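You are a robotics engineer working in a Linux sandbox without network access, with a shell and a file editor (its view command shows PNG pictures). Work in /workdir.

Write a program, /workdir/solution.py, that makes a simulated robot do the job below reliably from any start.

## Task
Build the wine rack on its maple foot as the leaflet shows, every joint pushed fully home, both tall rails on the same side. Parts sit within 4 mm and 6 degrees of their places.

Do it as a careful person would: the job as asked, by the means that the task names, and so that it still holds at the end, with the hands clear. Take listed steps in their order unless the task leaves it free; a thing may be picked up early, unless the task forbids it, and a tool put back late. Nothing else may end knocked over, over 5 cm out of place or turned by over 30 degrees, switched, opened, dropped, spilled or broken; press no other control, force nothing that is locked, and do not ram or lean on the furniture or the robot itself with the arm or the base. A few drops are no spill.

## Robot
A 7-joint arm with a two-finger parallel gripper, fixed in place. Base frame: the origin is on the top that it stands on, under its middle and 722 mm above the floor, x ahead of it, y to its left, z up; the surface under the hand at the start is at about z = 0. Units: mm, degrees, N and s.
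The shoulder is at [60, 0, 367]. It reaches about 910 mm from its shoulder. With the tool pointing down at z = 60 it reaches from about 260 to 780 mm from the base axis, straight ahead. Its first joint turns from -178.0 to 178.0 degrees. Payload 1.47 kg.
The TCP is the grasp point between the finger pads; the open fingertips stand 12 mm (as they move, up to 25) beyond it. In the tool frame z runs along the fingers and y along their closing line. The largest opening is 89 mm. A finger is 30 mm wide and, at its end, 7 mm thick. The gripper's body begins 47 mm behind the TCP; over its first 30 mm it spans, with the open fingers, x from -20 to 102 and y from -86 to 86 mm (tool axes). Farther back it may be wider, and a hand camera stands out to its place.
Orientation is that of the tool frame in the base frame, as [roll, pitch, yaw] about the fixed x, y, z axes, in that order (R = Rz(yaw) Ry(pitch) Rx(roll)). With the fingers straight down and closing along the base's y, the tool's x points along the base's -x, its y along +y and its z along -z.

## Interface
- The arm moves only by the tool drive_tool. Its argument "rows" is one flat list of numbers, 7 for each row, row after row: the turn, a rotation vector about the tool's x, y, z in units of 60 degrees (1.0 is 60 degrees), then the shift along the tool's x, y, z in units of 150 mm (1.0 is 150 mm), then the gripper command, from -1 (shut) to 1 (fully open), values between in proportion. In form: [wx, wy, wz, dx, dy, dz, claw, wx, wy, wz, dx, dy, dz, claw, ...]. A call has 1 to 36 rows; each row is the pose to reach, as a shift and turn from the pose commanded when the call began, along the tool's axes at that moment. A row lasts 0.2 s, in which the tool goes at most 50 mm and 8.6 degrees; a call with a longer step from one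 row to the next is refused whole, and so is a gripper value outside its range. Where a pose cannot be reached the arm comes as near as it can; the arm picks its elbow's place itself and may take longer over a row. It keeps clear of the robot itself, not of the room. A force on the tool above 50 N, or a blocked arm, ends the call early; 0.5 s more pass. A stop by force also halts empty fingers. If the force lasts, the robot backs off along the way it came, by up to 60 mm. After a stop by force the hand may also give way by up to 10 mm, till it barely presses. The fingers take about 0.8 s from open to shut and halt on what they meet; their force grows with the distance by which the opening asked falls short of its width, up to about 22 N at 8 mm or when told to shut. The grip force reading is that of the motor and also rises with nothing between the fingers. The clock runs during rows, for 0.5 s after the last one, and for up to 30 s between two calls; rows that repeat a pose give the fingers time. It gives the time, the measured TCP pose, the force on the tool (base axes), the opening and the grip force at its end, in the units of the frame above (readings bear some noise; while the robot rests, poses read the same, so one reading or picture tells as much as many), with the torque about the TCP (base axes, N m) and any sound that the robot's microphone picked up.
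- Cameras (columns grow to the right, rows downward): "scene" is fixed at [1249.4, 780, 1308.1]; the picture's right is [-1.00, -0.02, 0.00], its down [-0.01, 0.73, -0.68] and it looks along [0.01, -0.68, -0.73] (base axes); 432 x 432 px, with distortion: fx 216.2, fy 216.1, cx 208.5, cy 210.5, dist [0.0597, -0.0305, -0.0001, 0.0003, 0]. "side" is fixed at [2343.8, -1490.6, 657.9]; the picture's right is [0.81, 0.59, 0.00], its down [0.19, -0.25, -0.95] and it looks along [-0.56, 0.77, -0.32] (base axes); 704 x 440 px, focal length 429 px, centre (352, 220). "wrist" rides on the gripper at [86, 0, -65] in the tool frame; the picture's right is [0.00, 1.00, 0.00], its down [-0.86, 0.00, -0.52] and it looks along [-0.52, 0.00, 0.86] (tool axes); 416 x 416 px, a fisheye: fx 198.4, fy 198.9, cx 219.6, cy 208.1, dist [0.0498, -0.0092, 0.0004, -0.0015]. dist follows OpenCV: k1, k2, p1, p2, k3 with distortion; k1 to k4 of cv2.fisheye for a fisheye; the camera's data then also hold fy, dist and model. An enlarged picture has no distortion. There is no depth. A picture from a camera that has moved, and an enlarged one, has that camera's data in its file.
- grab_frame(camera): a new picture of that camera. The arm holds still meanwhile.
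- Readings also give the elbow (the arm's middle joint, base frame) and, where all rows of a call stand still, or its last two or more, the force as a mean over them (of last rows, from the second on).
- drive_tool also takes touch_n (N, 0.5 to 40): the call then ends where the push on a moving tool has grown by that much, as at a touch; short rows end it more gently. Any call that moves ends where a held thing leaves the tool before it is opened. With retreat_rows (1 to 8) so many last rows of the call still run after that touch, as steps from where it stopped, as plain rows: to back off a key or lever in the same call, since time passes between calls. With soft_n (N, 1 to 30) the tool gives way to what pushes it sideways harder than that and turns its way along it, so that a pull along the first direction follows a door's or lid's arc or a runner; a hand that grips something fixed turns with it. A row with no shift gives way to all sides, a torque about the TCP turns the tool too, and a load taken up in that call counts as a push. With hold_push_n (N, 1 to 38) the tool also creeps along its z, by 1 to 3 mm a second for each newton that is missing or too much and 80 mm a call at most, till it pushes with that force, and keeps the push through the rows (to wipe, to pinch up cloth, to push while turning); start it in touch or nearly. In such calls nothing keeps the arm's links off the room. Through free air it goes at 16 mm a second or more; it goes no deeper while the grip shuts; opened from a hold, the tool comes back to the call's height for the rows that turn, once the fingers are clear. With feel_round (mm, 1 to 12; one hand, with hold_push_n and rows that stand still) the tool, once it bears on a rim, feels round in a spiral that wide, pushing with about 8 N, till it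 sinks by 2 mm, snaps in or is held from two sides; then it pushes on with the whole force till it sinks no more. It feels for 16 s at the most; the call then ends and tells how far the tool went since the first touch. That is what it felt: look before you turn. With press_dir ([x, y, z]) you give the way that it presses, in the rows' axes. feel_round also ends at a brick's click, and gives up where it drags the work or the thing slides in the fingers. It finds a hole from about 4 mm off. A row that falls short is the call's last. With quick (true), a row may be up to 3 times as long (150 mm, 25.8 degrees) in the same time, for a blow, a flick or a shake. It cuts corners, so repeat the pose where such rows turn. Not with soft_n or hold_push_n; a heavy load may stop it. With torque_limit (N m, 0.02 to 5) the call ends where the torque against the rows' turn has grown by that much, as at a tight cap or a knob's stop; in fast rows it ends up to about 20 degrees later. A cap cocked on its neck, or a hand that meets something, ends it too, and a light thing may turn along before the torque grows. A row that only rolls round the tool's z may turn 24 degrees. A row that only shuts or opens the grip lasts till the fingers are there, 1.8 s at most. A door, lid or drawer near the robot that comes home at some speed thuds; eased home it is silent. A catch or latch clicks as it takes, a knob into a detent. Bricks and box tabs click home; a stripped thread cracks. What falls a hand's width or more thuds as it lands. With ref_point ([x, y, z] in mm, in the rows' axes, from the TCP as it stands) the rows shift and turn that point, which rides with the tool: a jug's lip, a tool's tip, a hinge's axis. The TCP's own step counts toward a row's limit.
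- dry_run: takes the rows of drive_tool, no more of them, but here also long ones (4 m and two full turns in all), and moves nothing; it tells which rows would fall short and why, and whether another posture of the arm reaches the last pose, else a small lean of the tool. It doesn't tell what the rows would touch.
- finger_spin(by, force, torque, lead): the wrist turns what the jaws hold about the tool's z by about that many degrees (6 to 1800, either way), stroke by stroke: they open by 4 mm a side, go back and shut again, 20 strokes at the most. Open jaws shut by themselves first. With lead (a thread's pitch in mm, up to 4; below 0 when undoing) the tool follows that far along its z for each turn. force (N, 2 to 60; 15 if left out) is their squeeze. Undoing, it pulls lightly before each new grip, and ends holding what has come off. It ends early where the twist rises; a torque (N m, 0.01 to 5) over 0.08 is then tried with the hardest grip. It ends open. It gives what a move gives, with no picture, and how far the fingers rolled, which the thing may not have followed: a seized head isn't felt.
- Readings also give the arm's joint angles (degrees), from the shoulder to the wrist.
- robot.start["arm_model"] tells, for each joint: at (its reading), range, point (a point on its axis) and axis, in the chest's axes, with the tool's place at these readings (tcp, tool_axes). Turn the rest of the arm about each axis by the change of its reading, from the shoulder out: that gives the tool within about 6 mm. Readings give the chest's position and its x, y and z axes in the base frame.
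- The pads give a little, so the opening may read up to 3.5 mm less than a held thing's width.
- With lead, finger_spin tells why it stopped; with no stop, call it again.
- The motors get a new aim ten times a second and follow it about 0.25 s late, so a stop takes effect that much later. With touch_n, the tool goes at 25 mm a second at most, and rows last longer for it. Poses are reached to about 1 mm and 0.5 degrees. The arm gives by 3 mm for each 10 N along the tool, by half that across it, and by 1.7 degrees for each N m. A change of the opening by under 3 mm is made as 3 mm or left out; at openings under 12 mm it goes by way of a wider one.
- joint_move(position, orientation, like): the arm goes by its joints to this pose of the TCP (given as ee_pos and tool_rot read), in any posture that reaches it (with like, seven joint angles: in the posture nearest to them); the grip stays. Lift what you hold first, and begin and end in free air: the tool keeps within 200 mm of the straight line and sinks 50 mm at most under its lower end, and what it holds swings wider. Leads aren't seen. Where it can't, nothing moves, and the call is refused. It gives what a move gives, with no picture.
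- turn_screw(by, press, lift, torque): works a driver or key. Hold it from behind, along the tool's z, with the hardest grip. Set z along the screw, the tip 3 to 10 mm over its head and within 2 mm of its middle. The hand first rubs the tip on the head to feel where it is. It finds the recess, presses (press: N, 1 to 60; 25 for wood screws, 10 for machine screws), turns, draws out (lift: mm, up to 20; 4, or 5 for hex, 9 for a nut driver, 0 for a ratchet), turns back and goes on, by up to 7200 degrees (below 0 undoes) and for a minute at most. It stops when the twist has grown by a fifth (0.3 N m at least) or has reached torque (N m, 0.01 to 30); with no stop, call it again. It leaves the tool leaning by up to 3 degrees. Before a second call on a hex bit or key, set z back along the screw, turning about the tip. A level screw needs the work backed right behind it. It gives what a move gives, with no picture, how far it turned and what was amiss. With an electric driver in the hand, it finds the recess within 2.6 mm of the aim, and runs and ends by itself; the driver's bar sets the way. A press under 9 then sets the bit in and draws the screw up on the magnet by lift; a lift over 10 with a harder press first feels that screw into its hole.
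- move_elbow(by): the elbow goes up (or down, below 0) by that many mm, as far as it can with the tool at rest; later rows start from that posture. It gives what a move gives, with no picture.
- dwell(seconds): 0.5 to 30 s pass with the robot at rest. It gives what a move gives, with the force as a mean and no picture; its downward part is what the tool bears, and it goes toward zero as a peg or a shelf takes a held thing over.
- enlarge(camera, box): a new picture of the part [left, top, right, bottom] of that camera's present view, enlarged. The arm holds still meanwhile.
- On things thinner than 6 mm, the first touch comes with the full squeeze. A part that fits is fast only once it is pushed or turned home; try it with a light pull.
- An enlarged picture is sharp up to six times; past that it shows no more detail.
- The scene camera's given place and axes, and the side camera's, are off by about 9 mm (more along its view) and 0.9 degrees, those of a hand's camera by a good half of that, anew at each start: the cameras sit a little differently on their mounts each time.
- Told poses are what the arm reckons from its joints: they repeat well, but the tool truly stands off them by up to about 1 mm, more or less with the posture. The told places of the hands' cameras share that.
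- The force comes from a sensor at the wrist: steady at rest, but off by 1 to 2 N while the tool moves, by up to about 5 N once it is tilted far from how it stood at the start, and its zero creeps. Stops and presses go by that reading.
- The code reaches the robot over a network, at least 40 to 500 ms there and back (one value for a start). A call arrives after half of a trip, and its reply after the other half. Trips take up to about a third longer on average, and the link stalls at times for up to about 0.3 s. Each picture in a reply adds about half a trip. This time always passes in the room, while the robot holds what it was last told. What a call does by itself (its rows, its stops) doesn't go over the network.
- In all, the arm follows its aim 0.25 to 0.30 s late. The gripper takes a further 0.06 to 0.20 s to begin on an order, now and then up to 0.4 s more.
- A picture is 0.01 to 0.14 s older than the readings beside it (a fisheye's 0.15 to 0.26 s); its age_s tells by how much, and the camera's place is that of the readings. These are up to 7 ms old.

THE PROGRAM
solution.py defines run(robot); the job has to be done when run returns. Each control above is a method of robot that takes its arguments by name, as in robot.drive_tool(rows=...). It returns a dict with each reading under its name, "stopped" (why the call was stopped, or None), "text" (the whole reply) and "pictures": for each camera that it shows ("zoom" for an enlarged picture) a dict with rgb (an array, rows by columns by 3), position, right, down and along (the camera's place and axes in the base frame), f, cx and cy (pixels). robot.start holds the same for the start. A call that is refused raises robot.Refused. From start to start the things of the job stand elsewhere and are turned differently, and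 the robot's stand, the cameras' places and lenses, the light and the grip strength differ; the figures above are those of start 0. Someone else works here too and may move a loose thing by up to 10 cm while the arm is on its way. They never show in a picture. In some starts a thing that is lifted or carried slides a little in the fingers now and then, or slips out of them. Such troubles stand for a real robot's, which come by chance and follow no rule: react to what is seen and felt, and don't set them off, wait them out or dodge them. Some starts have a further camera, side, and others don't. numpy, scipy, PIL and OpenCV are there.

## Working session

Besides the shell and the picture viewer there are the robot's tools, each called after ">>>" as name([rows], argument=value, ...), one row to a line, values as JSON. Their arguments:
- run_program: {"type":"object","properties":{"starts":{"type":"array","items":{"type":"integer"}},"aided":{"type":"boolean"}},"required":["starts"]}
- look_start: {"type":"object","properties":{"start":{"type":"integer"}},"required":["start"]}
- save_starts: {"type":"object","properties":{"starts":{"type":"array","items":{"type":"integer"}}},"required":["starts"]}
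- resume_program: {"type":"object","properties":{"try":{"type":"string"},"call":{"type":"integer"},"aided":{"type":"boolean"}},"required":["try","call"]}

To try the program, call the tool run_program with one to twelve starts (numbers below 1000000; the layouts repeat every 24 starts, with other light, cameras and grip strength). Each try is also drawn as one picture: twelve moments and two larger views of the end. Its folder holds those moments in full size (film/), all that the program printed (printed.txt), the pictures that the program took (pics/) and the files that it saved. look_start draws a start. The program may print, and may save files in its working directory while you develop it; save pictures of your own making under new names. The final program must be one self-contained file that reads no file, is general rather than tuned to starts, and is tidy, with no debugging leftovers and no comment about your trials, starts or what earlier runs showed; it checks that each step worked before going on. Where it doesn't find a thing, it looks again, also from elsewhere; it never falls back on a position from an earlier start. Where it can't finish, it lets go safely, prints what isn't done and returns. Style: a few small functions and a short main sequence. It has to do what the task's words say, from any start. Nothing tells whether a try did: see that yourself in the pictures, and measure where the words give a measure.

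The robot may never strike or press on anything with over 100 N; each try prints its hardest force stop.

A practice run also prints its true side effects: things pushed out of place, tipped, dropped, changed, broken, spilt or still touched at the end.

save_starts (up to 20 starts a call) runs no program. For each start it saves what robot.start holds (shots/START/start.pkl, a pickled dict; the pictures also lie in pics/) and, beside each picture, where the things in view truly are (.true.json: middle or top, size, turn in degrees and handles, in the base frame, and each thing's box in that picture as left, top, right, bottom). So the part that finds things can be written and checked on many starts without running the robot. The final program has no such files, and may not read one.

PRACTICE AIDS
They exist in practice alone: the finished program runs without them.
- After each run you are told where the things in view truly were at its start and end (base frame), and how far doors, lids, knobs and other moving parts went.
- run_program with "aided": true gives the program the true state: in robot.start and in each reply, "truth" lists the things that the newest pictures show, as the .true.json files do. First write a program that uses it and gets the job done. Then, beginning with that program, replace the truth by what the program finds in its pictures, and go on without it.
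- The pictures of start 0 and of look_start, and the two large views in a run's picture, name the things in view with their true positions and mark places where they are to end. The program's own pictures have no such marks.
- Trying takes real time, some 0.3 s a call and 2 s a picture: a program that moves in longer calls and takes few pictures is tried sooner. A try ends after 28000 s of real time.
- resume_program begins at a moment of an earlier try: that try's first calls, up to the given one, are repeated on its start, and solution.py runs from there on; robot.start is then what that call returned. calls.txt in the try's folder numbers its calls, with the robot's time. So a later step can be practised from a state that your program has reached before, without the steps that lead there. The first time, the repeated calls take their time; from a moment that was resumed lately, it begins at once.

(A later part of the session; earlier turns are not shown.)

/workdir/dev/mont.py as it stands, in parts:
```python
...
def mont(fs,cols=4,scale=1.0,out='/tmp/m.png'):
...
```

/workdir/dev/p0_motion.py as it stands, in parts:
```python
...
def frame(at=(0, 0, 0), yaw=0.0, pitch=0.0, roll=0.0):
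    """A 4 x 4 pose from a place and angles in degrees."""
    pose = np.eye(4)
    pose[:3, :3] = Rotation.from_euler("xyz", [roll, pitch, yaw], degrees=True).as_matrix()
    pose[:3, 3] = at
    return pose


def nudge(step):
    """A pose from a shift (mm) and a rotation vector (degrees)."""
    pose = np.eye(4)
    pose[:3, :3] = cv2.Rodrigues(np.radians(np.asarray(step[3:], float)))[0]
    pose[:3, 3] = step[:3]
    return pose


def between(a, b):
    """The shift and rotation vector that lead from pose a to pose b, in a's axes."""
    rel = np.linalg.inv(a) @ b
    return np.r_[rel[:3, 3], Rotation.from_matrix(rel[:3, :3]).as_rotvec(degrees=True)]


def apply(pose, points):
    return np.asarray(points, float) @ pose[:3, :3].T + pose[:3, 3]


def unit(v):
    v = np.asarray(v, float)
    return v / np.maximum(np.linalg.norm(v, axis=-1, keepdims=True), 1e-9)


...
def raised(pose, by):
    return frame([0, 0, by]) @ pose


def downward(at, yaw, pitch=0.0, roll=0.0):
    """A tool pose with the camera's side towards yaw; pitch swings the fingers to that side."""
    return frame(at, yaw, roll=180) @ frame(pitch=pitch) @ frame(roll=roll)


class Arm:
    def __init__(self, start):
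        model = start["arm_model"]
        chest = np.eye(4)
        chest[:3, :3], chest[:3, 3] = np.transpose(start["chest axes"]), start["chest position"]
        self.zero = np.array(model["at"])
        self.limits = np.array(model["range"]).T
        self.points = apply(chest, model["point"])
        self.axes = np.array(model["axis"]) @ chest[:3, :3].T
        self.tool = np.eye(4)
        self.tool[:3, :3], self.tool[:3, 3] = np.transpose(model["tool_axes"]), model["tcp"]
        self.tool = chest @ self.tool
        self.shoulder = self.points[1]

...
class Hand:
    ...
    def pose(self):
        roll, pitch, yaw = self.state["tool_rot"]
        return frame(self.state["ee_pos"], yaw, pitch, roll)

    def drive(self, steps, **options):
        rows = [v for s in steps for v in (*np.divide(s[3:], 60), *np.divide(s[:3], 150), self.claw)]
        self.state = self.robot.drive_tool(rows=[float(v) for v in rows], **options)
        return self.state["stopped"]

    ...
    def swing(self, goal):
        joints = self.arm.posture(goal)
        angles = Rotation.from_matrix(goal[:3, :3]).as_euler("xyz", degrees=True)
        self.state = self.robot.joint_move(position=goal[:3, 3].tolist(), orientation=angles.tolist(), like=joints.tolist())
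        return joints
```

```bash
cd /workdir; cat dev/p0_motion.py > solution.py; cat >> solution.py <<'E'
def run(robot):
    h=Hand(robot); np.set_printoptions(precision=2,suppress=True,linewidth=200)
    g=downward([405,-390,120],-90); h.swing(g)
    def say(tag,g):
        s=h.state; print('%-8s'%tag,between(g,h.pose),s['joint angles'])
    V=lambda *a: np.array(list(a)+[0]*(6-len(a)),float)
    say('start',g)
    for i in range(4):
        h.drive([V(0,0,-10)]); say('up',raised(g,10)); h.drive([V(0,0,5),V(0,0,10)]); say('down',g)
    for i in range(3):
        h.drive([V(0,0,-10)]); h.drive([V(0,0,k) for k in range(1,11)]); say('slow',g)
    for i in range(3):
        h.drive([V(0,0,-10)]); h.drive([V(0,0,10)],touch_n=5); say('touch',g)
    for i in range(3):
        h.drive([V(0,0,-10)]); h.drive([V(0,0,10)],soft_n=5); say('soft',g)
    for i in range(12):
        h.drive([V(0.25,0,0)]); g=g@nudge(V(0.25)); say('x step',g)
    for i in range(10):
        h.drive([V(0,0,0,0,0,0.1)]); g=g@nudge(V(0,0,0,0,0,0.1)); say('yaw step',g)
    for i in range(10):
        h.drive([V(0,0,1)]); g=g@nudge(V(0,0,1)); say('z step',g)
E
```

```text
(no output)
```

>>> resume_program(try="runs/009_start2", call=24)

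```text
start 2: the program ran to its end; ended at 104 s after 59 calls; force stops 0; side effects: none; picture: runs/012_start2/film.png
truly, at the start (base frame, mm): tall notched rail middle [375.0, -585.0, 45.0], turned 180.0 degrees; low scalloped rail middle [375.0, -641.0, 35.0], turned 180.0 degrees; notched maple runner middle [375.0, -200.0, 25.0], turned 90.0 degrees; tall notched rail middle [375.0, -697.0, 45.0], turned 180.0 degrees; low scalloped rail middle [375.0, -753.0, 35.0], turned 180.0 degrees; notched maple runner middle [375.0, -143.0, 25.0], turned 90.0 degrees; turned walnut post middle [480.0, -22.0, 89.0], turned 90.0 degrees; red finial middle [522.0, -10.0, 27.0], turned -174.0 degrees; turned walnut post middle [410.0, -22.0, 89.0], turned 90.0 degrees; red finial middle [239.0, -179.0, 27.0], turned 2.0 degrees; turned walnut post middle [340.0, -22.0, 89.0], turned 90.0 degrees; red finial middle [386.0, -71.0, 27.0], turned 140.0 degrees; turned walnut post middle [270.0, -22.0, 89.0], turned 90.0 degrees; red finial middle [281.0, 22.0, 15.0], turned -147.0 degrees; maple rack foot middle [345.0, -390.0, 25.0], turned 90.0 degrees; wine rack parts board middle [375.0, -390.0, 15.0], turned 90.0 degrees
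truly, at the end (base frame, mm): tall notched rail middle [375.0, -585.0, 45.0], turned 180.0 degrees; low scalloped rail middle [375.0, -641.0, 35.0], turned 180.0 degrees; notched maple runner middle [375.0, -200.0, 25.0], turned 90.0 degrees; tall notched rail middle [375.0, -697.0, 45.0], turned 180.0 degrees; low scalloped rail middle [375.0, -753.0, 35.0], turned 180.0 degrees; notched maple runner middle [375.0, -143.0, 25.0], turned 90.0 degrees; turned walnut post middle [480.0, -22.0, 89.0], turned 90.0 degrees; red finial middle [522.0, -10.0, 27.0], turned -174.0 degrees; turned walnut post middle [410.0, -22.0, 89.0], turned 90.0 degrees; red finial middle [239.0, -179.0, 27.0], turned 2.0 degrees; turned walnut post middle [340.0, -22.0, 89.0], turned 90.0 degrees; red finial middle [386.0, -71.0, 27.0], turned 140.0 degrees; turned walnut post middle [270.0, -22.0, 89.0], turned 90.0 degrees; red finial middle [281.0, 22.0, 15.0], turned -147.0 degrees; maple rack foot middle [345.0, -390.0, 25.0], turned 90.0 degrees; wine rack parts board middle [375.0, -390.0, 15.0], turned 90.0 degrees
 [-2.7, 40.8, -49.0, 114.2, 43.8, 45.3, 12.2]
x step   [-0.8  0.3  0.1  0.1  0.2 -0.1] [-2.7, 40.8, -49.0, 114.2, 43.8, 45.3, 12.2]
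x step   [-1.05  0.3   0.1   0.1   0.2  -0.1 ] [-2.7, 40.8, -49.0, 114.2, 43.8, 45.3, 12.2]
x step   [-0.5  0.1  0.4  0.1  0.2 -0.1] [-2.9, 40.9, -49.0, 113.9, 43.8, 45.4, 12.2]
x step   [-0.75  0.1   0.4   0.1   0.2  -0.1 ] [-2.9, 40.9, -49.0, 114.0, 43.8, 45.4, 12.2]
x step   [-1.   0.1  0.4  0.1  0.2 -0.1] [-2.9, 40.9, -49.0, 114.0, 43.8, 45.4, 12.2]
x step   [-1.25  0.1   0.4   0.1   0.2  -0.1 ] [-2.9, 40.9, -49.0, 114.0, 43.8, 45.4, 12.2]
x step   [-1.5  0.1  0.4  0.1  0.2 -0.1] [-2.9, 40.9, -49.0, 114.0, 43.8, 45.4, 12.2]
yaw step [-1.5  0.1  0.4  0.1  0.2 -0.2] [-2.9, 40.9, -49.0, 114.0, 43.8, 45.4, 12.2]
yaw step [-1.5   0.11  0.4   0.1   0.2  -0.3 ] [-2.9, 40.9, -49.0, 114.0, 43.8, 45.4, 12.2]
yaw step [-1.5   0.11  0.4   0.1   0.2   0.2 ] [-2.8, 41.0, -49.1, 114.0, 43.9, 45.4, 12.7]
yaw step [-1.5   0.11  0.4   0.1   0.2  -0.  ] [-2.8, 41.0, -49.1, 114.0, 43.9, 45.4, 12.7]
yaw step [-1.5   0.21  0.4   0.1   0.2  -0.1 ] [-2.8, 41.0, -49.1, 114.0, 43.9, 45.4, 12.7]
yaw step [-1.5   0.12  0.4   0.1   0.2  -0.2 ] [-2.8, 41.0, -49.1, 114.0, 43.9, 45.4, 12.7]
yaw step [-1.5   0.12  0.4   0.1   0.2  -0.3 ] [-2.8, 41.0, -49.1, 114.0, 43.9, 45.4, 12.7]
yaw step [-1.5   0.22  0.4   0.1   0.2   0.2 ] [-2.8, 41.0, -49.1, 113.9, 44.0, 45.5, 13.1]
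yaw step [-1.5   0.12  0.5   0.1   0.2  -0.  ] [-2.8, 41.0, -49.1, 113.9, 44.0, 45.5, 13.1]
yaw step [-1.5   0.13  0.5   0.1   0.2  -0.1 ] [-2.8, 41.0, -49.1, 113.9, 44.0, 45.5, 13.1]
z step   [-1.4   0.12  0.4   0.    0.2  -0.1 ] [-2.9, 41.2, -49.0, 113.9, 44.1, 45.4, 13.1]
z step   [-1.5   0.13  0.6   0.    0.2  -0.1 ] [-3.0, 41.3, -48.9, 113.9, 44.2, 45.3, 13.0]
z step   [-1.3   0.02  0.7   0.    0.2  -0.1 ] [-3.0, 41.4, -48.7, 113.9, 44.3, 45.2, 12.9]
z step   [-1.08  1.12  0.6   0.    0.2  -0.1 ] [-3.2, 41.4, -48.7, 114.0, 44.4, 45.0, 12.7]
z step   [-1.18  1.12 -0.4   0.1   0.2  -0.1 ] [-3.2, 41.4, -48.6, 114.0, 44.4, 45.0, 12.7]
z step   [-1.08  1.12 -0.4   0.1   0.2  -0.1 ] [-3.3, 41.5, -48.5, 114.0, 44.5, 44.9, 12.7]
z step   [-1.28  0.92 -0.3   0.1   0.2  -0.1 ] [-3.3, 41.6, -48.4, 114.0, 44.6, 44.8, 12.6]
z step   [-1.18  0.92 -0.4   0.1   0.2  -0.1 ] [-3.4, 41.7, -48.3, 113.9, 44.7, 44.7, 12.6]
z step   [-1.18  1.12 -0.4   0.1   0.2  -0.1 ] [-3.5, 41.9, -48.1, 113.9, 44.8, 44.6, 12.5]
z step   [-0.88  1.02 -0.5   0.1   0.2  -0.1 ] [-3.6, 42.0, -48.0, 113.9, 44.9, 44.5, 12.4]
```

```bash
cd /workdir; cat $(ls -d runs/*_start* | tail -1)/printed.txt
```

```text
start    [-0.1  0.4  0.4 -0.1  0.1  0. ] [-2.0, 41.4, -49.9, 114.0, 44.5, 45.9, 11.9]
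up       [ 0.3  0.2 -0.3  0.1  0.2 -0.1] [-1.2, 40.1, -51.0, 114.3, 43.3, 46.6, 12.5]
down     [-0.3 -0.1 -0.3  0.   0.2  0. ] [-2.0, 41.1, -49.8, 114.2, 44.4, 45.7, 12.0]
up       [ 0.   0.1 -0.1  0.1  0.2 -0.1] [-1.3, 40.0, -50.8, 114.3, 43.2, 46.5, 12.6]
down     [0.4 0.5 0.  0.  0.2 0. ] [-2.3, 41.1, -49.6, 114.1, 44.3, 45.6, 12.0]
up       [-0.2  0.1  0.   0.1  0.2 -0.1] [-1.4, 39.9, -50.7, 114.4, 43.1, 46.4, 12.7]
down     [-0.3  0.2  0.   0.   0.2  0. ] [-2.2, 40.9, -49.5, 114.3, 44.1, 45.5, 12.1]
up       [-0.7 -0.2  0.4  0.   0.2 -0.1] [-1.5, 39.8, -50.5, 114.4, 42.9, 46.3, 12.9]
down     [ 0.1 -0.4  0.3  0.   0.2  0. ] [-2.5, 41.0, -49.3, 114.1, 44.0, 45.4, 12.2]
slow     [ 0.2  0.   0.2  0.1  0.2 -0.1] [-2.6, 40.8, -49.2, 114.2, 43.8, 45.4, 12.3]
slow     [ 0.   0.1  0.1  0.   0.2 -0.1] [-2.7, 40.7, -49.0, 114.2, 43.7, 45.3, 12.4]
slow     [-0.2  0.2  0.6  0.   0.2 -0.1] [-1.9, 41.3, -50.0, 114.2, 44.7, 45.8, 11.8]
touch    [-0.4 -0.4  0.2  0.   0.2 -0.1] [-2.0, 41.2, -49.8, 114.1, 44.5, 45.7, 11.9]
touch    [-0.1  0.1  0.6  0.   0.2  0. ] [-2.1, 41.2, -49.6, 114.2, 44.4, 45.6, 11.9]
touch    [0.  0.  0.4 0.  0.2 0. ] [-2.2, 41.1, -49.5, 114.2, 44.3, 45.5, 12.0]
soft     [ 0.3 -0.3  0.5  0.   0.2  0. ] [-2.4, 41.0, -49.3, 114.1, 44.1, 45.5, 12.2]
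soft     [-0.2  0.  -0.2  0.1  0.2 -0.1] [-2.4, 40.8, -49.3, 114.3, 43.9, 45.4, 12.2]
soft     [ 0.   0.5  0.2  0.1  0.2 -0.1] [-2.6, 40.7, -49.1, 114.3, 43.8, 45.3, 12.2]
x step   [-0.45  0.7   0.3   0.1   0.2  -0.1 ] [-2.5, 40.7, -49.1, 114.4, 43.8, 45.2, 12.3]
x step   [-0.7  0.7  0.3  0.1  0.2 -0.1] [-2.5, 40.7, -49.1, 114.4, 43.8, 45.2, 12.3]
x step   [-0.15  0.2   0.2   0.1   0.2  -0.1 ] [-2.7, 40.8, -49.0, 114.2, 43.8, 45.3, 12.2]
x step   [-0.4  0.2  0.1  0.1  0.2 -0.1] [-2.7, 40.8, -49.0, 114.2, 43.8, 45.3, 12.2]
x step   [-0.65  0.3   0.2   0.1   0.2  -0.1 ] [-2.7, 40.8, -49.0, 114.2, 43.8, 45.3, 12.2]
x step   [-0.8  0.3  0.1  0.1  0.2 -0.1] [-2.7, 40.8, -49.0, 114.2, 43.8, 45.3, 12.2]
x step   [-1.05  0.3   0.1   0.1   0.2  -0.1 ] [-2.7, 40.8, -49.0, 114.2, 43.8, 45.3, 12.2]
x step   [-0.5  0.1  0.4  0.1  0.2 -0.1] [-2.9, 40.9, -49.0, 113.9, 43.8, 45.4, 12.2]
x step   [-0.75  0.1   0.4   0.1   0.2  -0.1 ] [-2.9, 40.9, -49.0, 114.0, 43.8, 45.4, 12.2]
x step   [-1.   0.1  0.4  0.1  0.2 -0.1] [-2.9, 40.9, -49.0, 114.0, 43.8, 45.4, 12.2]
x step   [-1.25  0.1   0.4   0.1   0.2  -0.1 ] [-2.9, 40.9, -49.0, 114.0, 43.8, 45.4, 12.2]
x step   [-1.5  0.1  0.4  0.1  0.2 -0.1] [-2.9, 40.9, -49.0, 114.0, 43.8, 45.4, 12.2]
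yaw step [-1.5  0.1  0.4  0.1  0.2 -0.2] [-2.9, 40.9, -49.0, 114.0, 43.8, 45.4, 12.2]
yaw step [-1.5   0.11  0.4   0.1   0.2  -0.3 ] [-2.9, 40.9, -49.0, 114.0, 43.8, 45.4, 12.2]
yaw step [-1.5   0.11  0.4   0.1   0.2   0.2 ] [-2.8, 41.0, -49.1, 114.0, 43.9, 45.4, 12.7]
yaw step [-1.5   0.11  0.4   0.1   0.2  -0.  ] [-2.8, 41.0, -49.1, 114.0, 43.9, 45.4, 12.7]
yaw step [-1.5   0.21  0.4   0.1   0.2  -0.1 ] [-2.8, 41.0, -49.1, 114.0, 43.9, 45.4, 12.7]
yaw step [-1.5   0.12  0.4   0.1   0.2  -0.2 ] [-2.8, 41.0, -49.1, 114.0, 43.9, 45.4, 12.7]
yaw step [-1.5   0.12  0.4   0.1   0.2  -0.3 ] [-2.8, 41.0, -49.1, 114.0, 43.9, 45.4, 12.7]
yaw step [-1.5   0.22  0.4   0.1   0.2   0.2 ] [-2.8, 41.0, -49.1, 113.9, 44.0, 45.5, 13.1]
yaw step [-1.5   0.12  0.5   0.1   0.2  -0.  ] [-2.8, 41.0, -49.1, 113.9, 44.0, 45.5, 13.1]
yaw step [-1.5   0.13  0.5   0.1   0.2  -0.1 ] [-2.8, 41.0, -49.1, 113.9, 44.0, 45.5, 13.1]
z step   [-1.4   0.12  0.4   0.    0.2  -0.1 ] [-2.9, 41.2, -49.0, 113.9, 44.1, 45.4, 13.1]
z step   [-1.5   0.13  0.6   0.    0.2  -0.1 ] [-3.0, 41.3, -48.9, 113.9, 44.2, 45.3, 13.0]
z step   [-1.3   0.02  0.7   0.    0.2  -0.1 ] [-3.0, 41.4, -48.7, 113.9, 44.3, 45.2, 12.9]
z step   [-1.08  1.12  0.6   0.    0.2  -0.1 ] [-3.2, 41.4, -48.7, 114.0, 44.4, 45.0, 12.7]
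z step   [-1.18  1.12 -0.4   0.1   0.2  -0.1 ] [-3.2, 41.4, -48.6, 114.0, 44.4, 45.0, 12.7]
z step   [-1.08  1.12 -0.4   0.1   0.2  -0.1 ] [-3.3, 41.5, -48.5, 114.0, 44.5, 44.9, 12.7]
z step   [-1.28  0.92 -0.3   0.1   0.2  -0.1 ] [-3.3, 41.6, -48.4, 114.0, 44.6, 44.8, 12.6]
z step   [-1.18  0.92 -0.4   0.1   0.2  -0.1 ] [-3.4, 41.7, -48.3, 113.9, 44.7, 44.7, 12.6]
z step   [-1.18  1.12 -0.4   0.1   0.2  -0.1 ] [-3.5, 41.9, -48.1, 113.9, 44.8, 44.6, 12.5]
z step   [-0.88  1.02 -0.5   0.1   0.2  -0.1 ] [-3.6, 42.0, -48.0, 113.9, 44.9, 44.5, 12.4]
```

```bash
cd /workdir/dev; cat > p1_vision.py <<'E'
class View:
    """A picture with its lens and the told place of its camera."""

    def __init__(self, picture):
        self.rgb = picture["rgb"]
        self.image = cv2.GaussianBlur(picture["rgb"].astype(np.float32), (0, 0), 0.7)
        self.told = np.eye(4)
        axes = np.transpose([picture["right"], picture["down"], picture["along"]])
        self.told[:3, :3], self.told[:3, 3] = Rotation.from_matrix(axes).as_matrix(), picture["position"]
        self.focal = np.array([picture["f"], picture.get("fy", picture["f"])])
        self.centre = np.array([picture["cx"], picture["cy"]])
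        self.fisheye = picture["dist"] if picture.get("model") == "fisheye" else None
        self.mount = np.eye(4)

    @property
    def camera(self):
        return self.told @ self.mount

    def project(self, points, camera=None):
        camera = self.camera if camera is None else camera
        local = (points - camera[:3, 3]) @ camera[:3, :3]
        if self.fisheye is None:
            scale = 1 / np.maximum(local[..., 2], 1e-3)
        else:
            radius = np.maximum(np.hypot(local[..., 0], local[..., 1]), 1e-6)
            angle = np.minimum(np.arctan2(radius, local[..., 2]), 1.6)
            scale = angle * np.polyval([*self.fisheye[::-1], 1], angle ** 2) / radius
        return local[..., :2] * scale[..., None] * self.focal + self.centre

    def shows(self, points, margin=3):
        pixels = self.project(points)
        inside = ((pixels > margin) & (pixels < np.array(self.image.shape[1::-1]) - 1 - margin)).all(-1)
        return inside & (unit(points - self.camera[:3, 3]) @ self.camera[:3, 2] > 0.48)

    def sample(self, pixels, image=None):
        grid = pixels.astype(np.float32)
        return cv2.remap(self.image if image is None else image, grid[..., 0], grid[..., 1], cv2.INTER_LINEAR)


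def spaced(a, b, gap=3.0):
    count = max(1, round(np.linalg.norm(b - a) / gap))
    return a + np.outer((np.arange(count) + 0.5) / count, b - a)


def edge_rows(points, tangent, face, other):
    return np.stack(np.broadcast_arrays(points, tangent, face, other), 1)


def slab_edges(profile, thickness):
    corners = np.array([[x, 0, z] for x, z in profile], float)
    runs = unit(np.diff(corners, axis=0))
    faces, half, rows = np.cross(runs, Y), Y * thickness / 2, []
    for i, (run, face) in enumerate(zip(runs, faces)):
        rows += [edge_rows(spaced(corners[i], corners[i + 1]) + s * half, run, face, s * Y) for s in (-1, 1)]
        if i and faces[i - 1] @ face < 0.85:
            rows.append(edge_rows(spaced(corners[i] - 0.8 * half, corners[i] + 0.8 * half, 1.5), Y, faces[i - 1], face))
    return np.concatenate(rows)


def rim_edges(centre, radius, face, wall):
    angles = np.radians(np.arange(0, 360, 15))
    out = np.c_[np.cos(angles), np.sin(angles), 0 * angles]
    return edge_rows(centre + radius * out, np.cross(Z, out), face, out * wall[0] + Z * wall[1])


def moved_edges(pose, edges):
    turned = edges @ pose[:3, :3].T
    turned[:, 0] += pose[:3, 3]
    return turned


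def lathe_bands(profile):
    corners = np.array(profile, float)
    rows = [np.c_[(p := spaced(a, b, 1.5)), np.tile(unit(b - a)[::-1] * [1, -1], (len(p), 1))]
            for a, b in zip(corners, corners[1:])]
    return np.concatenate(rows)


class Shape:
    def __init__(self, name, edges, bands=None):
        self.name, self.edges, self.bands = name, edges, bands

    def outline(self, eye):
        """Points and tangents of the edges and contours seen from eye, in the part's frame."""
        sight = unit(eye - self.edges[:, 0])
        facing = np.einsum("nij,nj->ni", self.edges[:, 2:], sight)
        seen = (facing.max(1) > 0.12) & ((facing.min(1) > 0.1) | (facing.min(1) < 0.02))
        points, tangents = self.edges[seen, 0], self.edges[seen, 1]
        if self.bands is None:
            return points, tangents
        r, z, out, up = self.bands.T
        cosine = (r - up * (eye[2] - z) / np.maximum(out, 1e-3)) / max(np.hypot(*eye[:2]), 1e-3)
        keep = np.abs(cosine) < 0.98
        for side in (-1, 1):
            angle = np.arctan2(eye[1], eye[0]) + side * np.arccos(cosine[keep])
            radial = np.c_[np.cos(angle), np.sin(angle), 0 * angle]
            contour = radial * r[keep, None] + np.outer(z[keep], Z)
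            normal = radial * out[keep, None] + np.outer(up[keep], Z)
            points = np.r_[points, contour]
            tangents = np.r_[tangents, unit(np.cross(normal, eye - contour))]
        return points, tangents


def match_edges(view, points, tangents, reach):
    """For each model point the nearest strong edge across it: pixel, normal, pixels per mm, found."""
    pixels = view.project(points)
    along = unit(view.project(points + 0.1 * tangents) - pixels)
    normal = along[:, ::-1] * [1, -1]
    across = unit(np.cross(tangents, points - view.camera[:3, 3]))
    scale = np.linalg.norm(view.project(points + across) - pixels, axis=1)
    window = np.maximum(reach * scale, 2.0)[:, None]
    offsets = np.arange(-np.ceil(window.max()) - 2, np.ceil(window.max()) + 2.1, 0.5)
    line = pixels[:, None] + offsets[:, None] * normal[:, None]
    colours = sum(view.sample(line + k * along[:, None]) for k in (-2, -1, 0, 1, 2)) / 5
    slope = np.linalg.norm(colours[:, 4:] - colours[:, :-4], axis=2) / 2
    slope /= np.sqrt((colours[:, 2:-2].mean(2) + 20) / 120)
    offsets = offsets[2:-2]
    peak = (slope[:, 1:-1] >= slope[:, :-2]) & (slope[:, 1:-1] > slope[:, 2:])
    nearness = np.clip(1 - 0.7 * (offsets[1:-1] / window) ** 2, 0, 1) * (np.abs(offsets[1:-1]) <= window)
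    merit = peak * np.sqrt(slope[:, 1:-1]) * nearness
    rows, best = np.arange(len(points)), merit.argmax(1) + 1
    left, top, right = (slope[rows, best + k] for k in (-1, 0, 1))
    offset = offsets[best] + 0.25 * (left - right) / np.minimum(left - 2 * top + right, -1e-6)
    found = (merit.max(1) > 0) & (top > 2.5)
    return pixels + np.where(found, offset, 0)[:, None] * normal, normal, scale, found


def refine(shape, pose, views, slack, reaches=(5, 3, 2, 1, 1), mount_slack=None, debug=None):
    prior = np.r_[slack, np.zeros(6) if mount_slack is None else mount_slack].astype(float)
    free, step, mount = np.flatnonzero(prior), np.zeros(12), views[0].mount
    for reach in reaches:
        now, matches = pose @ nudge(step[:6]), []
        for view in views:
            view.mount = mount @ nudge(step[6:])
            points, tangents = shape.outline(apply(np.linalg.inv(now), view.camera[:3, 3]))
            seen = view.shows(apply(now, points))
            if seen.sum() > 3:
                matches.append((view, points[seen], *match_edges(view, apply(now, points[seen]), tangents[seen] @ now[:3, :3].T, reach)))
        if not matches:
            return pose, 0.0
        scale, found = (np.concatenate([m[k] for m in matches]) for k in (4, 5))

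        def misses(s):
            part, lens = pose @ nudge(s[:6]), mount @ nudge(s[6:])
            return np.concatenate([((v.project(apply(part, p), v.told @ lens) - q) * n).sum(1) for v, p, q, n, *_ in matches]) / scale
        spread = np.maximum(0.3 * reach, 0.6 / scale)
        miss = misses(step)
        slopes = np.transpose([(misses(step + 0.01 * np.eye(12)[k]) - miss) / 0.01 for k in free])
        for _ in range(4):
            weight = found / (1 + (miss / spread) ** 2) ** 2 / spread ** 2 / 4
            change = np.linalg.solve(slopes.T * weight @ slopes + np.diag(prior[free] ** -2),
                                     -slopes.T @ (weight * miss) - step[free] * prior[free] ** -2)
            step[free] += change
            miss = miss + slopes @ change
    for view in views:
        view.mount = mount @ nudge(step[6:])
    good = found & (np.abs(miss) < np.maximum(0.6, 1.2 / scale))
    if debug is not None:
        debug.update(matches=matches, miss=miss, good=good, pose=pose @ nudge(step[:6]))
    return pose @ nudge(step[:6]), float(good.mean())


def scoop(centre, half, depth, top):
    radius = (half ** 2 + depth ** 2) / (2 * depth)
    angles = np.linspace(-1, 1, 13) * np.arcsin(min(half / radius, 1))
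    return [(centre + radius * np.sin(a), top - depth + radius * (1 - np.cos(a))) for a in angles]


def rail_edges(height, half, depth):
    top = [p for centre in (-84, 0, 84) for p in scoop(centre, half, depth, height)]
    return slab_edges([(-153, 3), (-153, height - 8), (-145, height), *top, (145, height), (153, height - 8), (153, 3)], 12)


def bar_edges():
    spans = ((-110, -66.5), (-53.5, 53.5), (66.5, 110))
    tops = np.concatenate([slab_edges([(a, 25.9), (a, 26), (b, 26), (b, 25.9)], 24) for a, b in spans])
    return np.concatenate([tops[tops[:, 0, 2] == 26]] + [rim_edges([x, 0, 26], 5.5, Z, (0, 1)) for x in (-93, 93)])


RUNNER = Shape("runner", bar_edges())
FOOT = Shape("foot", np.concatenate([moved_edges(frame([0, y, 0]), bar_edges()) for y in (-130, 130)]))
TALL = Shape("tall rail", rail_edges(66, 16, 14))
LOW = Shape("low rail", rail_edges(46, 32, 14))
E
cat > dbg.py <<'E'
import json,glob,cv2,numpy as np
def load(path):
    d=json.load(open(path+'.json')); d={k:(np.array(v) if isinstance(v,list) else v) for k,v in d.items()}
    d['rgb']=cv2.imread(path+'.png')[:,:,::-1].copy(); return d
def pics(run): return [f[:-4] for f in sorted(glob.glob(f'/workdir/runs/{run}*/pics/*.png'))]
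def show(d,apply,k=2,cols=3,out='/tmp/m.png'):
    from mont import mont
    ims=[];i=0
    for v,p,q,n,sc,found,*_ in d['matches']:
        im=cv2.resize(np.ascontiguousarray(v.rgb[:,:,::-1]),None,fx=k,fy=k,interpolation=cv2.INTER_CUBIC)
        uv=v.project(apply(d['pose'],p))
        for a,b in zip(uv,q):
            c=(0,255,0) if d['good'][i] else (0,0,255); i+=1
            cv2.circle(im,tuple(int(round(((x+.5)*k-.5)*16)) for x in a),16,c,-1,shift=4)
        ims.append(im)
    mont(ims,min(cols,len(ims)),k*0.7,out)
E
cat p0_motion.py p1_vision.py > lib.py
cat > t1.py <<'E'
from lib import *
from dbg import *
import time
np.set_printoptions(precision=2,suppress=True,linewidth=150)
fs=[f for f in pics('009')+pics('011') if 'zoom' in f and load(f)['position'][2]<400]+pics('008')[3:7]
print(fs)
V=[View(load(f)) for f in fs]
d={};t=time.time()
p,s=refine(FOOT,frame([345,-390,12]),V,[5,5,1,.1,.1,2],(8,8,5,3,2,1,1,1),[5,5,5,1,1,1],d)
print(time.time()-t,between(np.eye(4),p),s,between(np.eye(4),V[0].mount),np.std(d['miss'][d['good']]))
np.save('mount2.npy',V[0].mount)
show(d,apply,cols=4)
for v in V:
    q,s=refine(FOOT,p,[v],[5,5,5,.01,.01,2],(2,1,1),debug=d); print(between(p,q),s,np.std(d['miss'][d['good']]))
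E
python3 t1.py
```

```text
['/workdir/runs/009_start2/pics/023_zoom', '/workdir/runs/009_start2/pics/024_zoom', '/workdir/runs/009_start2/pics/029_zoom', '/workdir/runs/011_start2/pics/031_zoom', '/workdir/runs/011_start2/pics/037_zoom', '/workdir/runs/011_start2/pics/038_zoom', '/workdir/runs/011_start2/pics/043_zoom', '/workdir/runs/011_start2/pics/044_zoom', '/workdir/runs/008_start2/pics/002_zoom', '/workdir/runs/008_start2/pics/003_zoom', '/workdir/runs/008_start2/pics/004_zoom', '/workdir/runs/008_start2/pics/006_zoom']
0.2886013984680176 [ 346.01 -388.42    8.25   -0.06   -0.04    0.1 ] 0.882554945054945 [-2.47 -1.91  0.22  0.08  0.73 -0.18] 0.49597529275198515
[-0.16  0.17 -0.42  0.    0.    0.01] 0.9803149606299213 0.37018247489510286
[ 0.02 -0.16 -0.71 -0.   -0.   -0.06] 0.9960629921259843 0.37020174054801946
[-0.12 -0.31 -0.24  0.    0.   -0.03] 0.9960629921259843 0.3041103221565589
[ 0.03 -0.28  0.2   0.    0.   -0.02] 0.9881889763779528 0.2955059902818168
[-0.49 -0.1   0.01  0.   -0.    0.03] 0.9923273657289002 0.6297165500109987
[-0.2  -0.4  -0.49 -0.   -0.   -0.13] 0.979253112033195 0.30131666201442203
[-0.51 -0.09 -0.03  0.   -0.   -0.25] 0.8188976377952756 0.35814042261589113
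[0.27 0.22 0.63 0.   0.   0.03] 0.8286713286713286 1.1324143236789375
[-0.05 -0.05  0.58  0.    0.   -0.02] 0.9803149606299213 0.2801495759020672
[-0.13  0.13  0.08  0.   -0.    0.01] 1.0 0.09098740626633117
[0.18 0.11 0.44 0.   0.   0.03] 1.0 0.09884089249233922
[ 0.09 -1.1   0.36  0.    0.    0.03] 0.9960629921259843 0.28001832765428186
```

View /tmp/m.png

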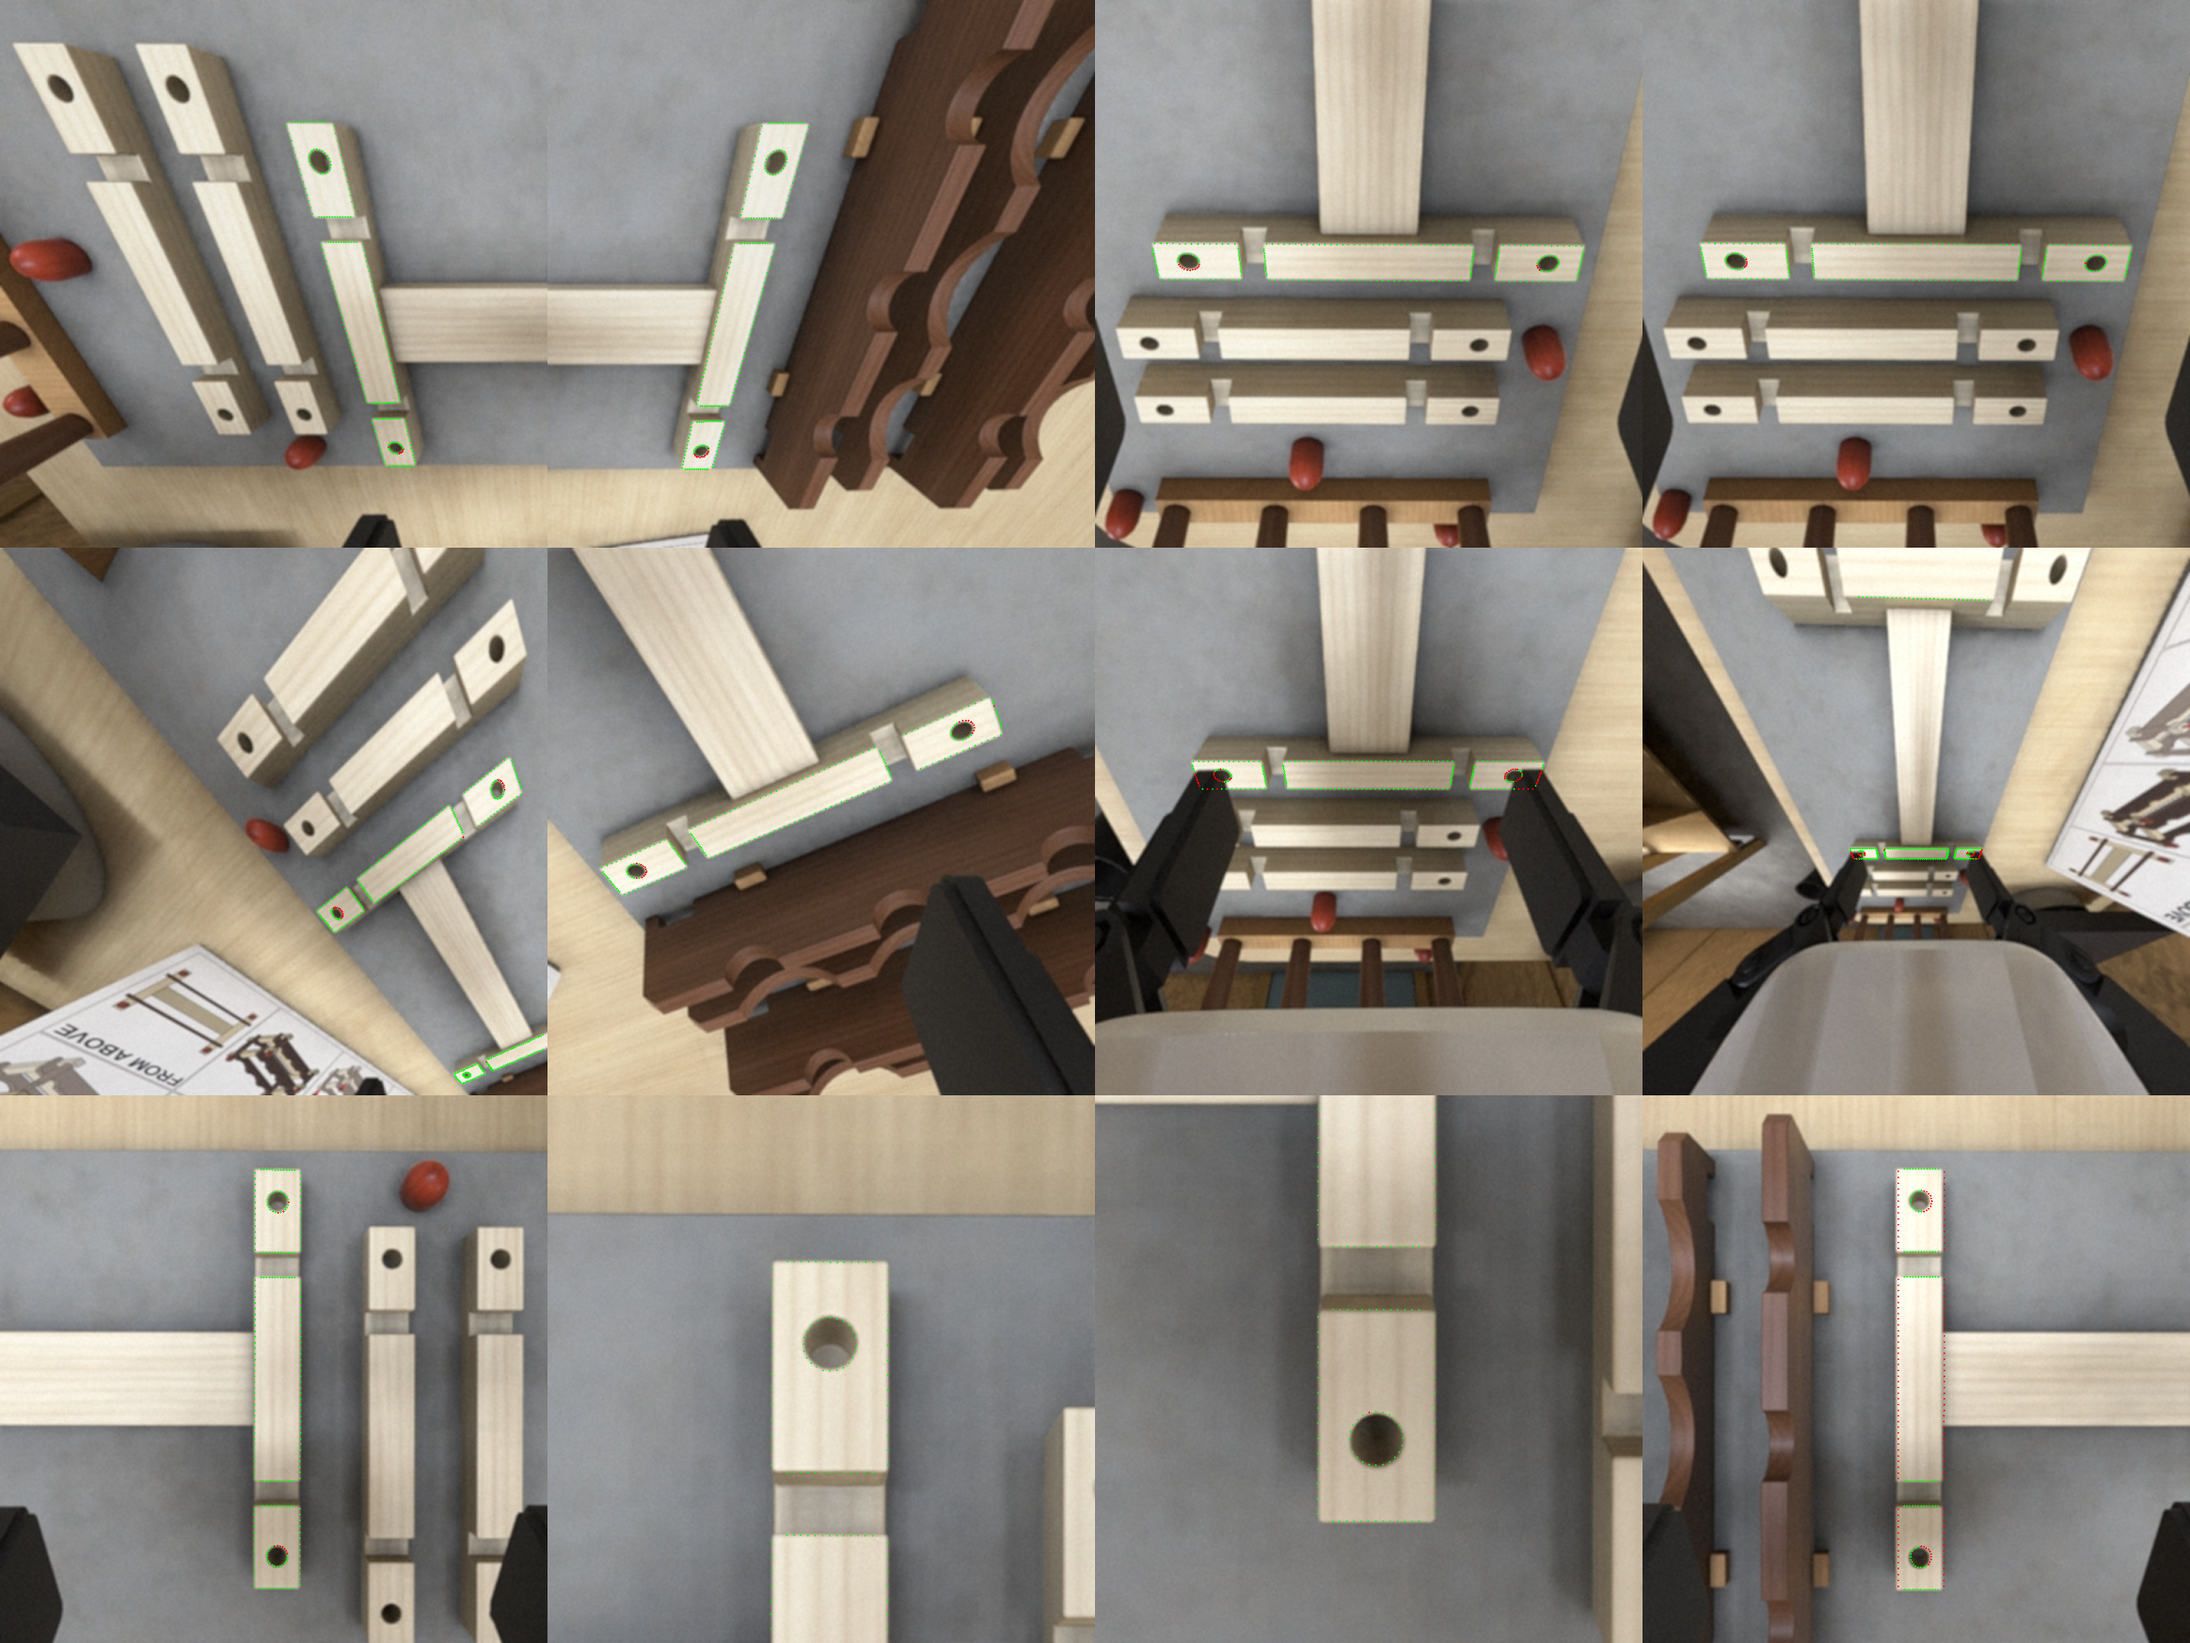

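```bash
cd /workdir/dev; cat > t2.py <<'E'
from lib import *
from dbg import *
import lib
np.set_printoptions(precision=2,suppress=True,linewidth=150)
A=[f for f in pics('009')+pics('011') if 'zoom' in f and load(f)['position'][2]<400]
W=[f for f in pics('009')+pics('011') if 'wrist' in f and load(f)['position'][2]<350]
B=pics('008')[3:7]
for off in (0,-0.5,0.5):
  for name,fs in (('down',A[:6]),('down+fish',A[:6]+W),('fish',W),('all',A+B+W)):
    for zs in (0.01,10):
        V=[View(load(f)) for f in fs]
        for v in V: v.centre=v.centre+off
        d={}
        p,s=refine(FOOT,frame([345,-390,12]),V,[5,5,zs,.1,.1,2],(8,8,5,3,2,1,1,1),[5,5,5,1,1,1],d)
        print(off,name,zs,between(np.eye(4),p),'%.3f'%s,between(np.eye(4),V[0].mount),'%.3f'%np.std(d['miss'][d['good']]))
E
python3 t2.py
```

```text
0 down 0.01 [ 345.81 -388.68   12.      0.02   -0.06   -0.31] 0.961 [-0.78  0.28 -3.1   0.1   0.38  0.12] 0.406
0 down 10 [ 345.81 -388.68    8.95    0.02   -0.06   -0.31] 0.964 [-0.77 -1.3  -0.49  0.1   0.38  0.12] 0.408
0 down+fish 0.01 [ 345.81 -388.86   12.      0.1    -0.1     0.14] 0.939 [-1.21  0.65 -2.89  0.16  0.61 -0.27] 0.632
0 down+fish 10 [ 345.82 -388.86    9.73    0.1    -0.1     0.12] 0.940 [-1.17 -0.53 -0.95  0.16  0.59 -0.25] 0.632
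0 fish 0.01 [ 345.81 -388.73   12.      0.06   -0.03    0.16] 0.942 [-1.54  0.71 -2.84  0.11  0.72 -0.28] 0.721
0 fish 10 [ 345.81 -388.74   10.      0.06   -0.04    0.16] 0.944 [-1.54 -0.31 -1.13  0.11  0.73 -0.29] 0.723
0 all 0.01 [ 345.91 -388.85   12.      0.1    -0.04   -0.82] 0.876 [-0.25  0.18 -3.05  0.09  0.19  0.61] 0.631
0 all 10 [ 345.84 -388.79    7.53    0.1    -0.06    0.13] 0.890 [-1.35 -1.99  0.88  0.11  0.61 -0.25] 0.622
-0.5 down 0.01 [ 345.85 -388.76   12.      0.05   -0.04   -0.32] 0.967 [-1.28 -0.23 -3.19  0.08  0.4   0.14] 0.456
-0.5 down 10 [ 345.86 -388.77    8.92    0.05   -0.04   -0.32] 0.965 [-1.27 -1.82 -0.56  0.08  0.4   0.14] 0.454
-0.5 down+fish 0.01 [ 345.82 -388.8    12.      0.08   -0.06    0.1 ] 0.956 [-1.76  0.03 -3.09  0.12  0.6  -0.23] 0.619
-0.5 down+fish 10 [ 345.82 -388.81    9.24    0.08   -0.06    0.11] 0.957 [-1.76 -1.4  -0.73  0.12  0.6  -0.24] 0.621
-0.5 fish 0.01 [ 345.8  -388.73   12.      0.05   -0.03    0.12] 0.942 [-1.72  0.54 -2.81  0.22  0.6  -0.25] 0.722
-0.5 fish 10 [ 345.8  -388.74   10.13    0.05   -0.03    0.12] 0.942 [-1.72 -0.42 -1.21  0.23  0.6  -0.26] 0.722
-0.5 all 0.01 [ 345.91 -388.89   12.      0.12   -0.01   -0.7 ] 0.893 [-0.96 -0.38 -3.16  0.07  0.26  0.5 ] 0.633
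-0.5 all 10 [ 345.88 -388.66    7.95    0.03   -0.04    0.13] 0.936 [-2.21 -2.25  0.38  0.1   0.66 -0.23] 0.633
0.5 down 0.01 [ 345.76 -388.58   12.     -0.     -0.08   -0.32] 0.958 [-0.24  0.72 -3.02  0.11  0.35  0.1 ] 0.454
0.5 down 10 [ 345.76 -388.59    9.07   -0.     -0.08   -0.32] 0.959 [-0.21 -0.79 -0.52  0.11  0.35  0.1 ] 0.454
0.5 down+fish 0.01 [ 345.85 -388.97   12.      0.14   -0.13    0.32] 0.892 [-0.72  1.5  -2.55  0.23  0.67 -0.45] 0.671
0.5 down+fish 10 [ 345.85 -388.97    9.76    0.14   -0.13    0.33] 0.893 [-0.73  0.34 -0.64  0.23  0.67 -0.45] 0.672
0.5 fish 0.01 [ 345.82 -388.73   12.      0.06   -0.04    0.19] 0.944 [-1.35  0.84 -2.88 -0.01  0.84 -0.31] 0.728
0.5 fish 10 [ 345.82 -388.74    9.85    0.06   -0.04    0.21] 0.943 [-1.37 -0.26 -1.04 -0.01  0.85 -0.33] 0.728
0.5 all 0.01 [ 345.89 -388.82   12.      0.1    -0.05   -0.97] 0.843 [ 0.78  0.65 -2.89  0.08  0.05  0.71] 0.682
0.5 all 10 [ 345.85 -388.8     7.21    0.09   -0.07    0.09] 0.859 [-0.77 -1.67  1.36  0.11  0.58 -0.19] 0.680
```

```bash
cd /workdir/dev; cat > t3.py <<'E'
from lib import *
from dbg import *
f=[f for f in pics('011') if 'zoom' in f and load(f)['position'][2]<400][-2]
v=View(load(f)); print(f)
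tool=frame([344.9,-329.4,130.7],-89.9,-0.3,-179.9)
print(between(tool,v.told))
k=4
im=cv2.resize(np.ascontiguousarray((255*(v.rgb[:,:,::-1]/255.)**0.5).astype(np.uint8)),None,fx=k,fy=k,interpolation=cv2.INTER_CUBIC)
for m,c in (([-1.21,0.65,-2.89,0.16,0.61,-0.27],(0,255,0)),([-1.35,-1.99,0.88,0.11,0.61,-0.25],(0,0,255))):
    v.mount=nudge(np.array(m))
    for s in (-1,1):
        for P in ([[16,s*44.4,-30],[16,s*44.4,12],[-16,s*44.4,12],[-16,s*44.4,-30]],[[16,s*44.4,12],[16,s*50.4,12],[16,s*50.4,-30]]):
            uv=v.project(apply(tool,P))
            cv2.polylines(im,[np.round(((uv+.5)*k-.5)*16).astype(np.int32)],False,c,1,cv2.LINE_AA,4)
cv2.imwrite('/tmp/m.png',im[550:])
E
python3 t3.py
```

```text
/workdir/runs/011_start2/pics/043_zoom
[ 85.53746918  -0.8629145  -63.95159689 -24.42120329 -24.35817388
  87.55685375]
```

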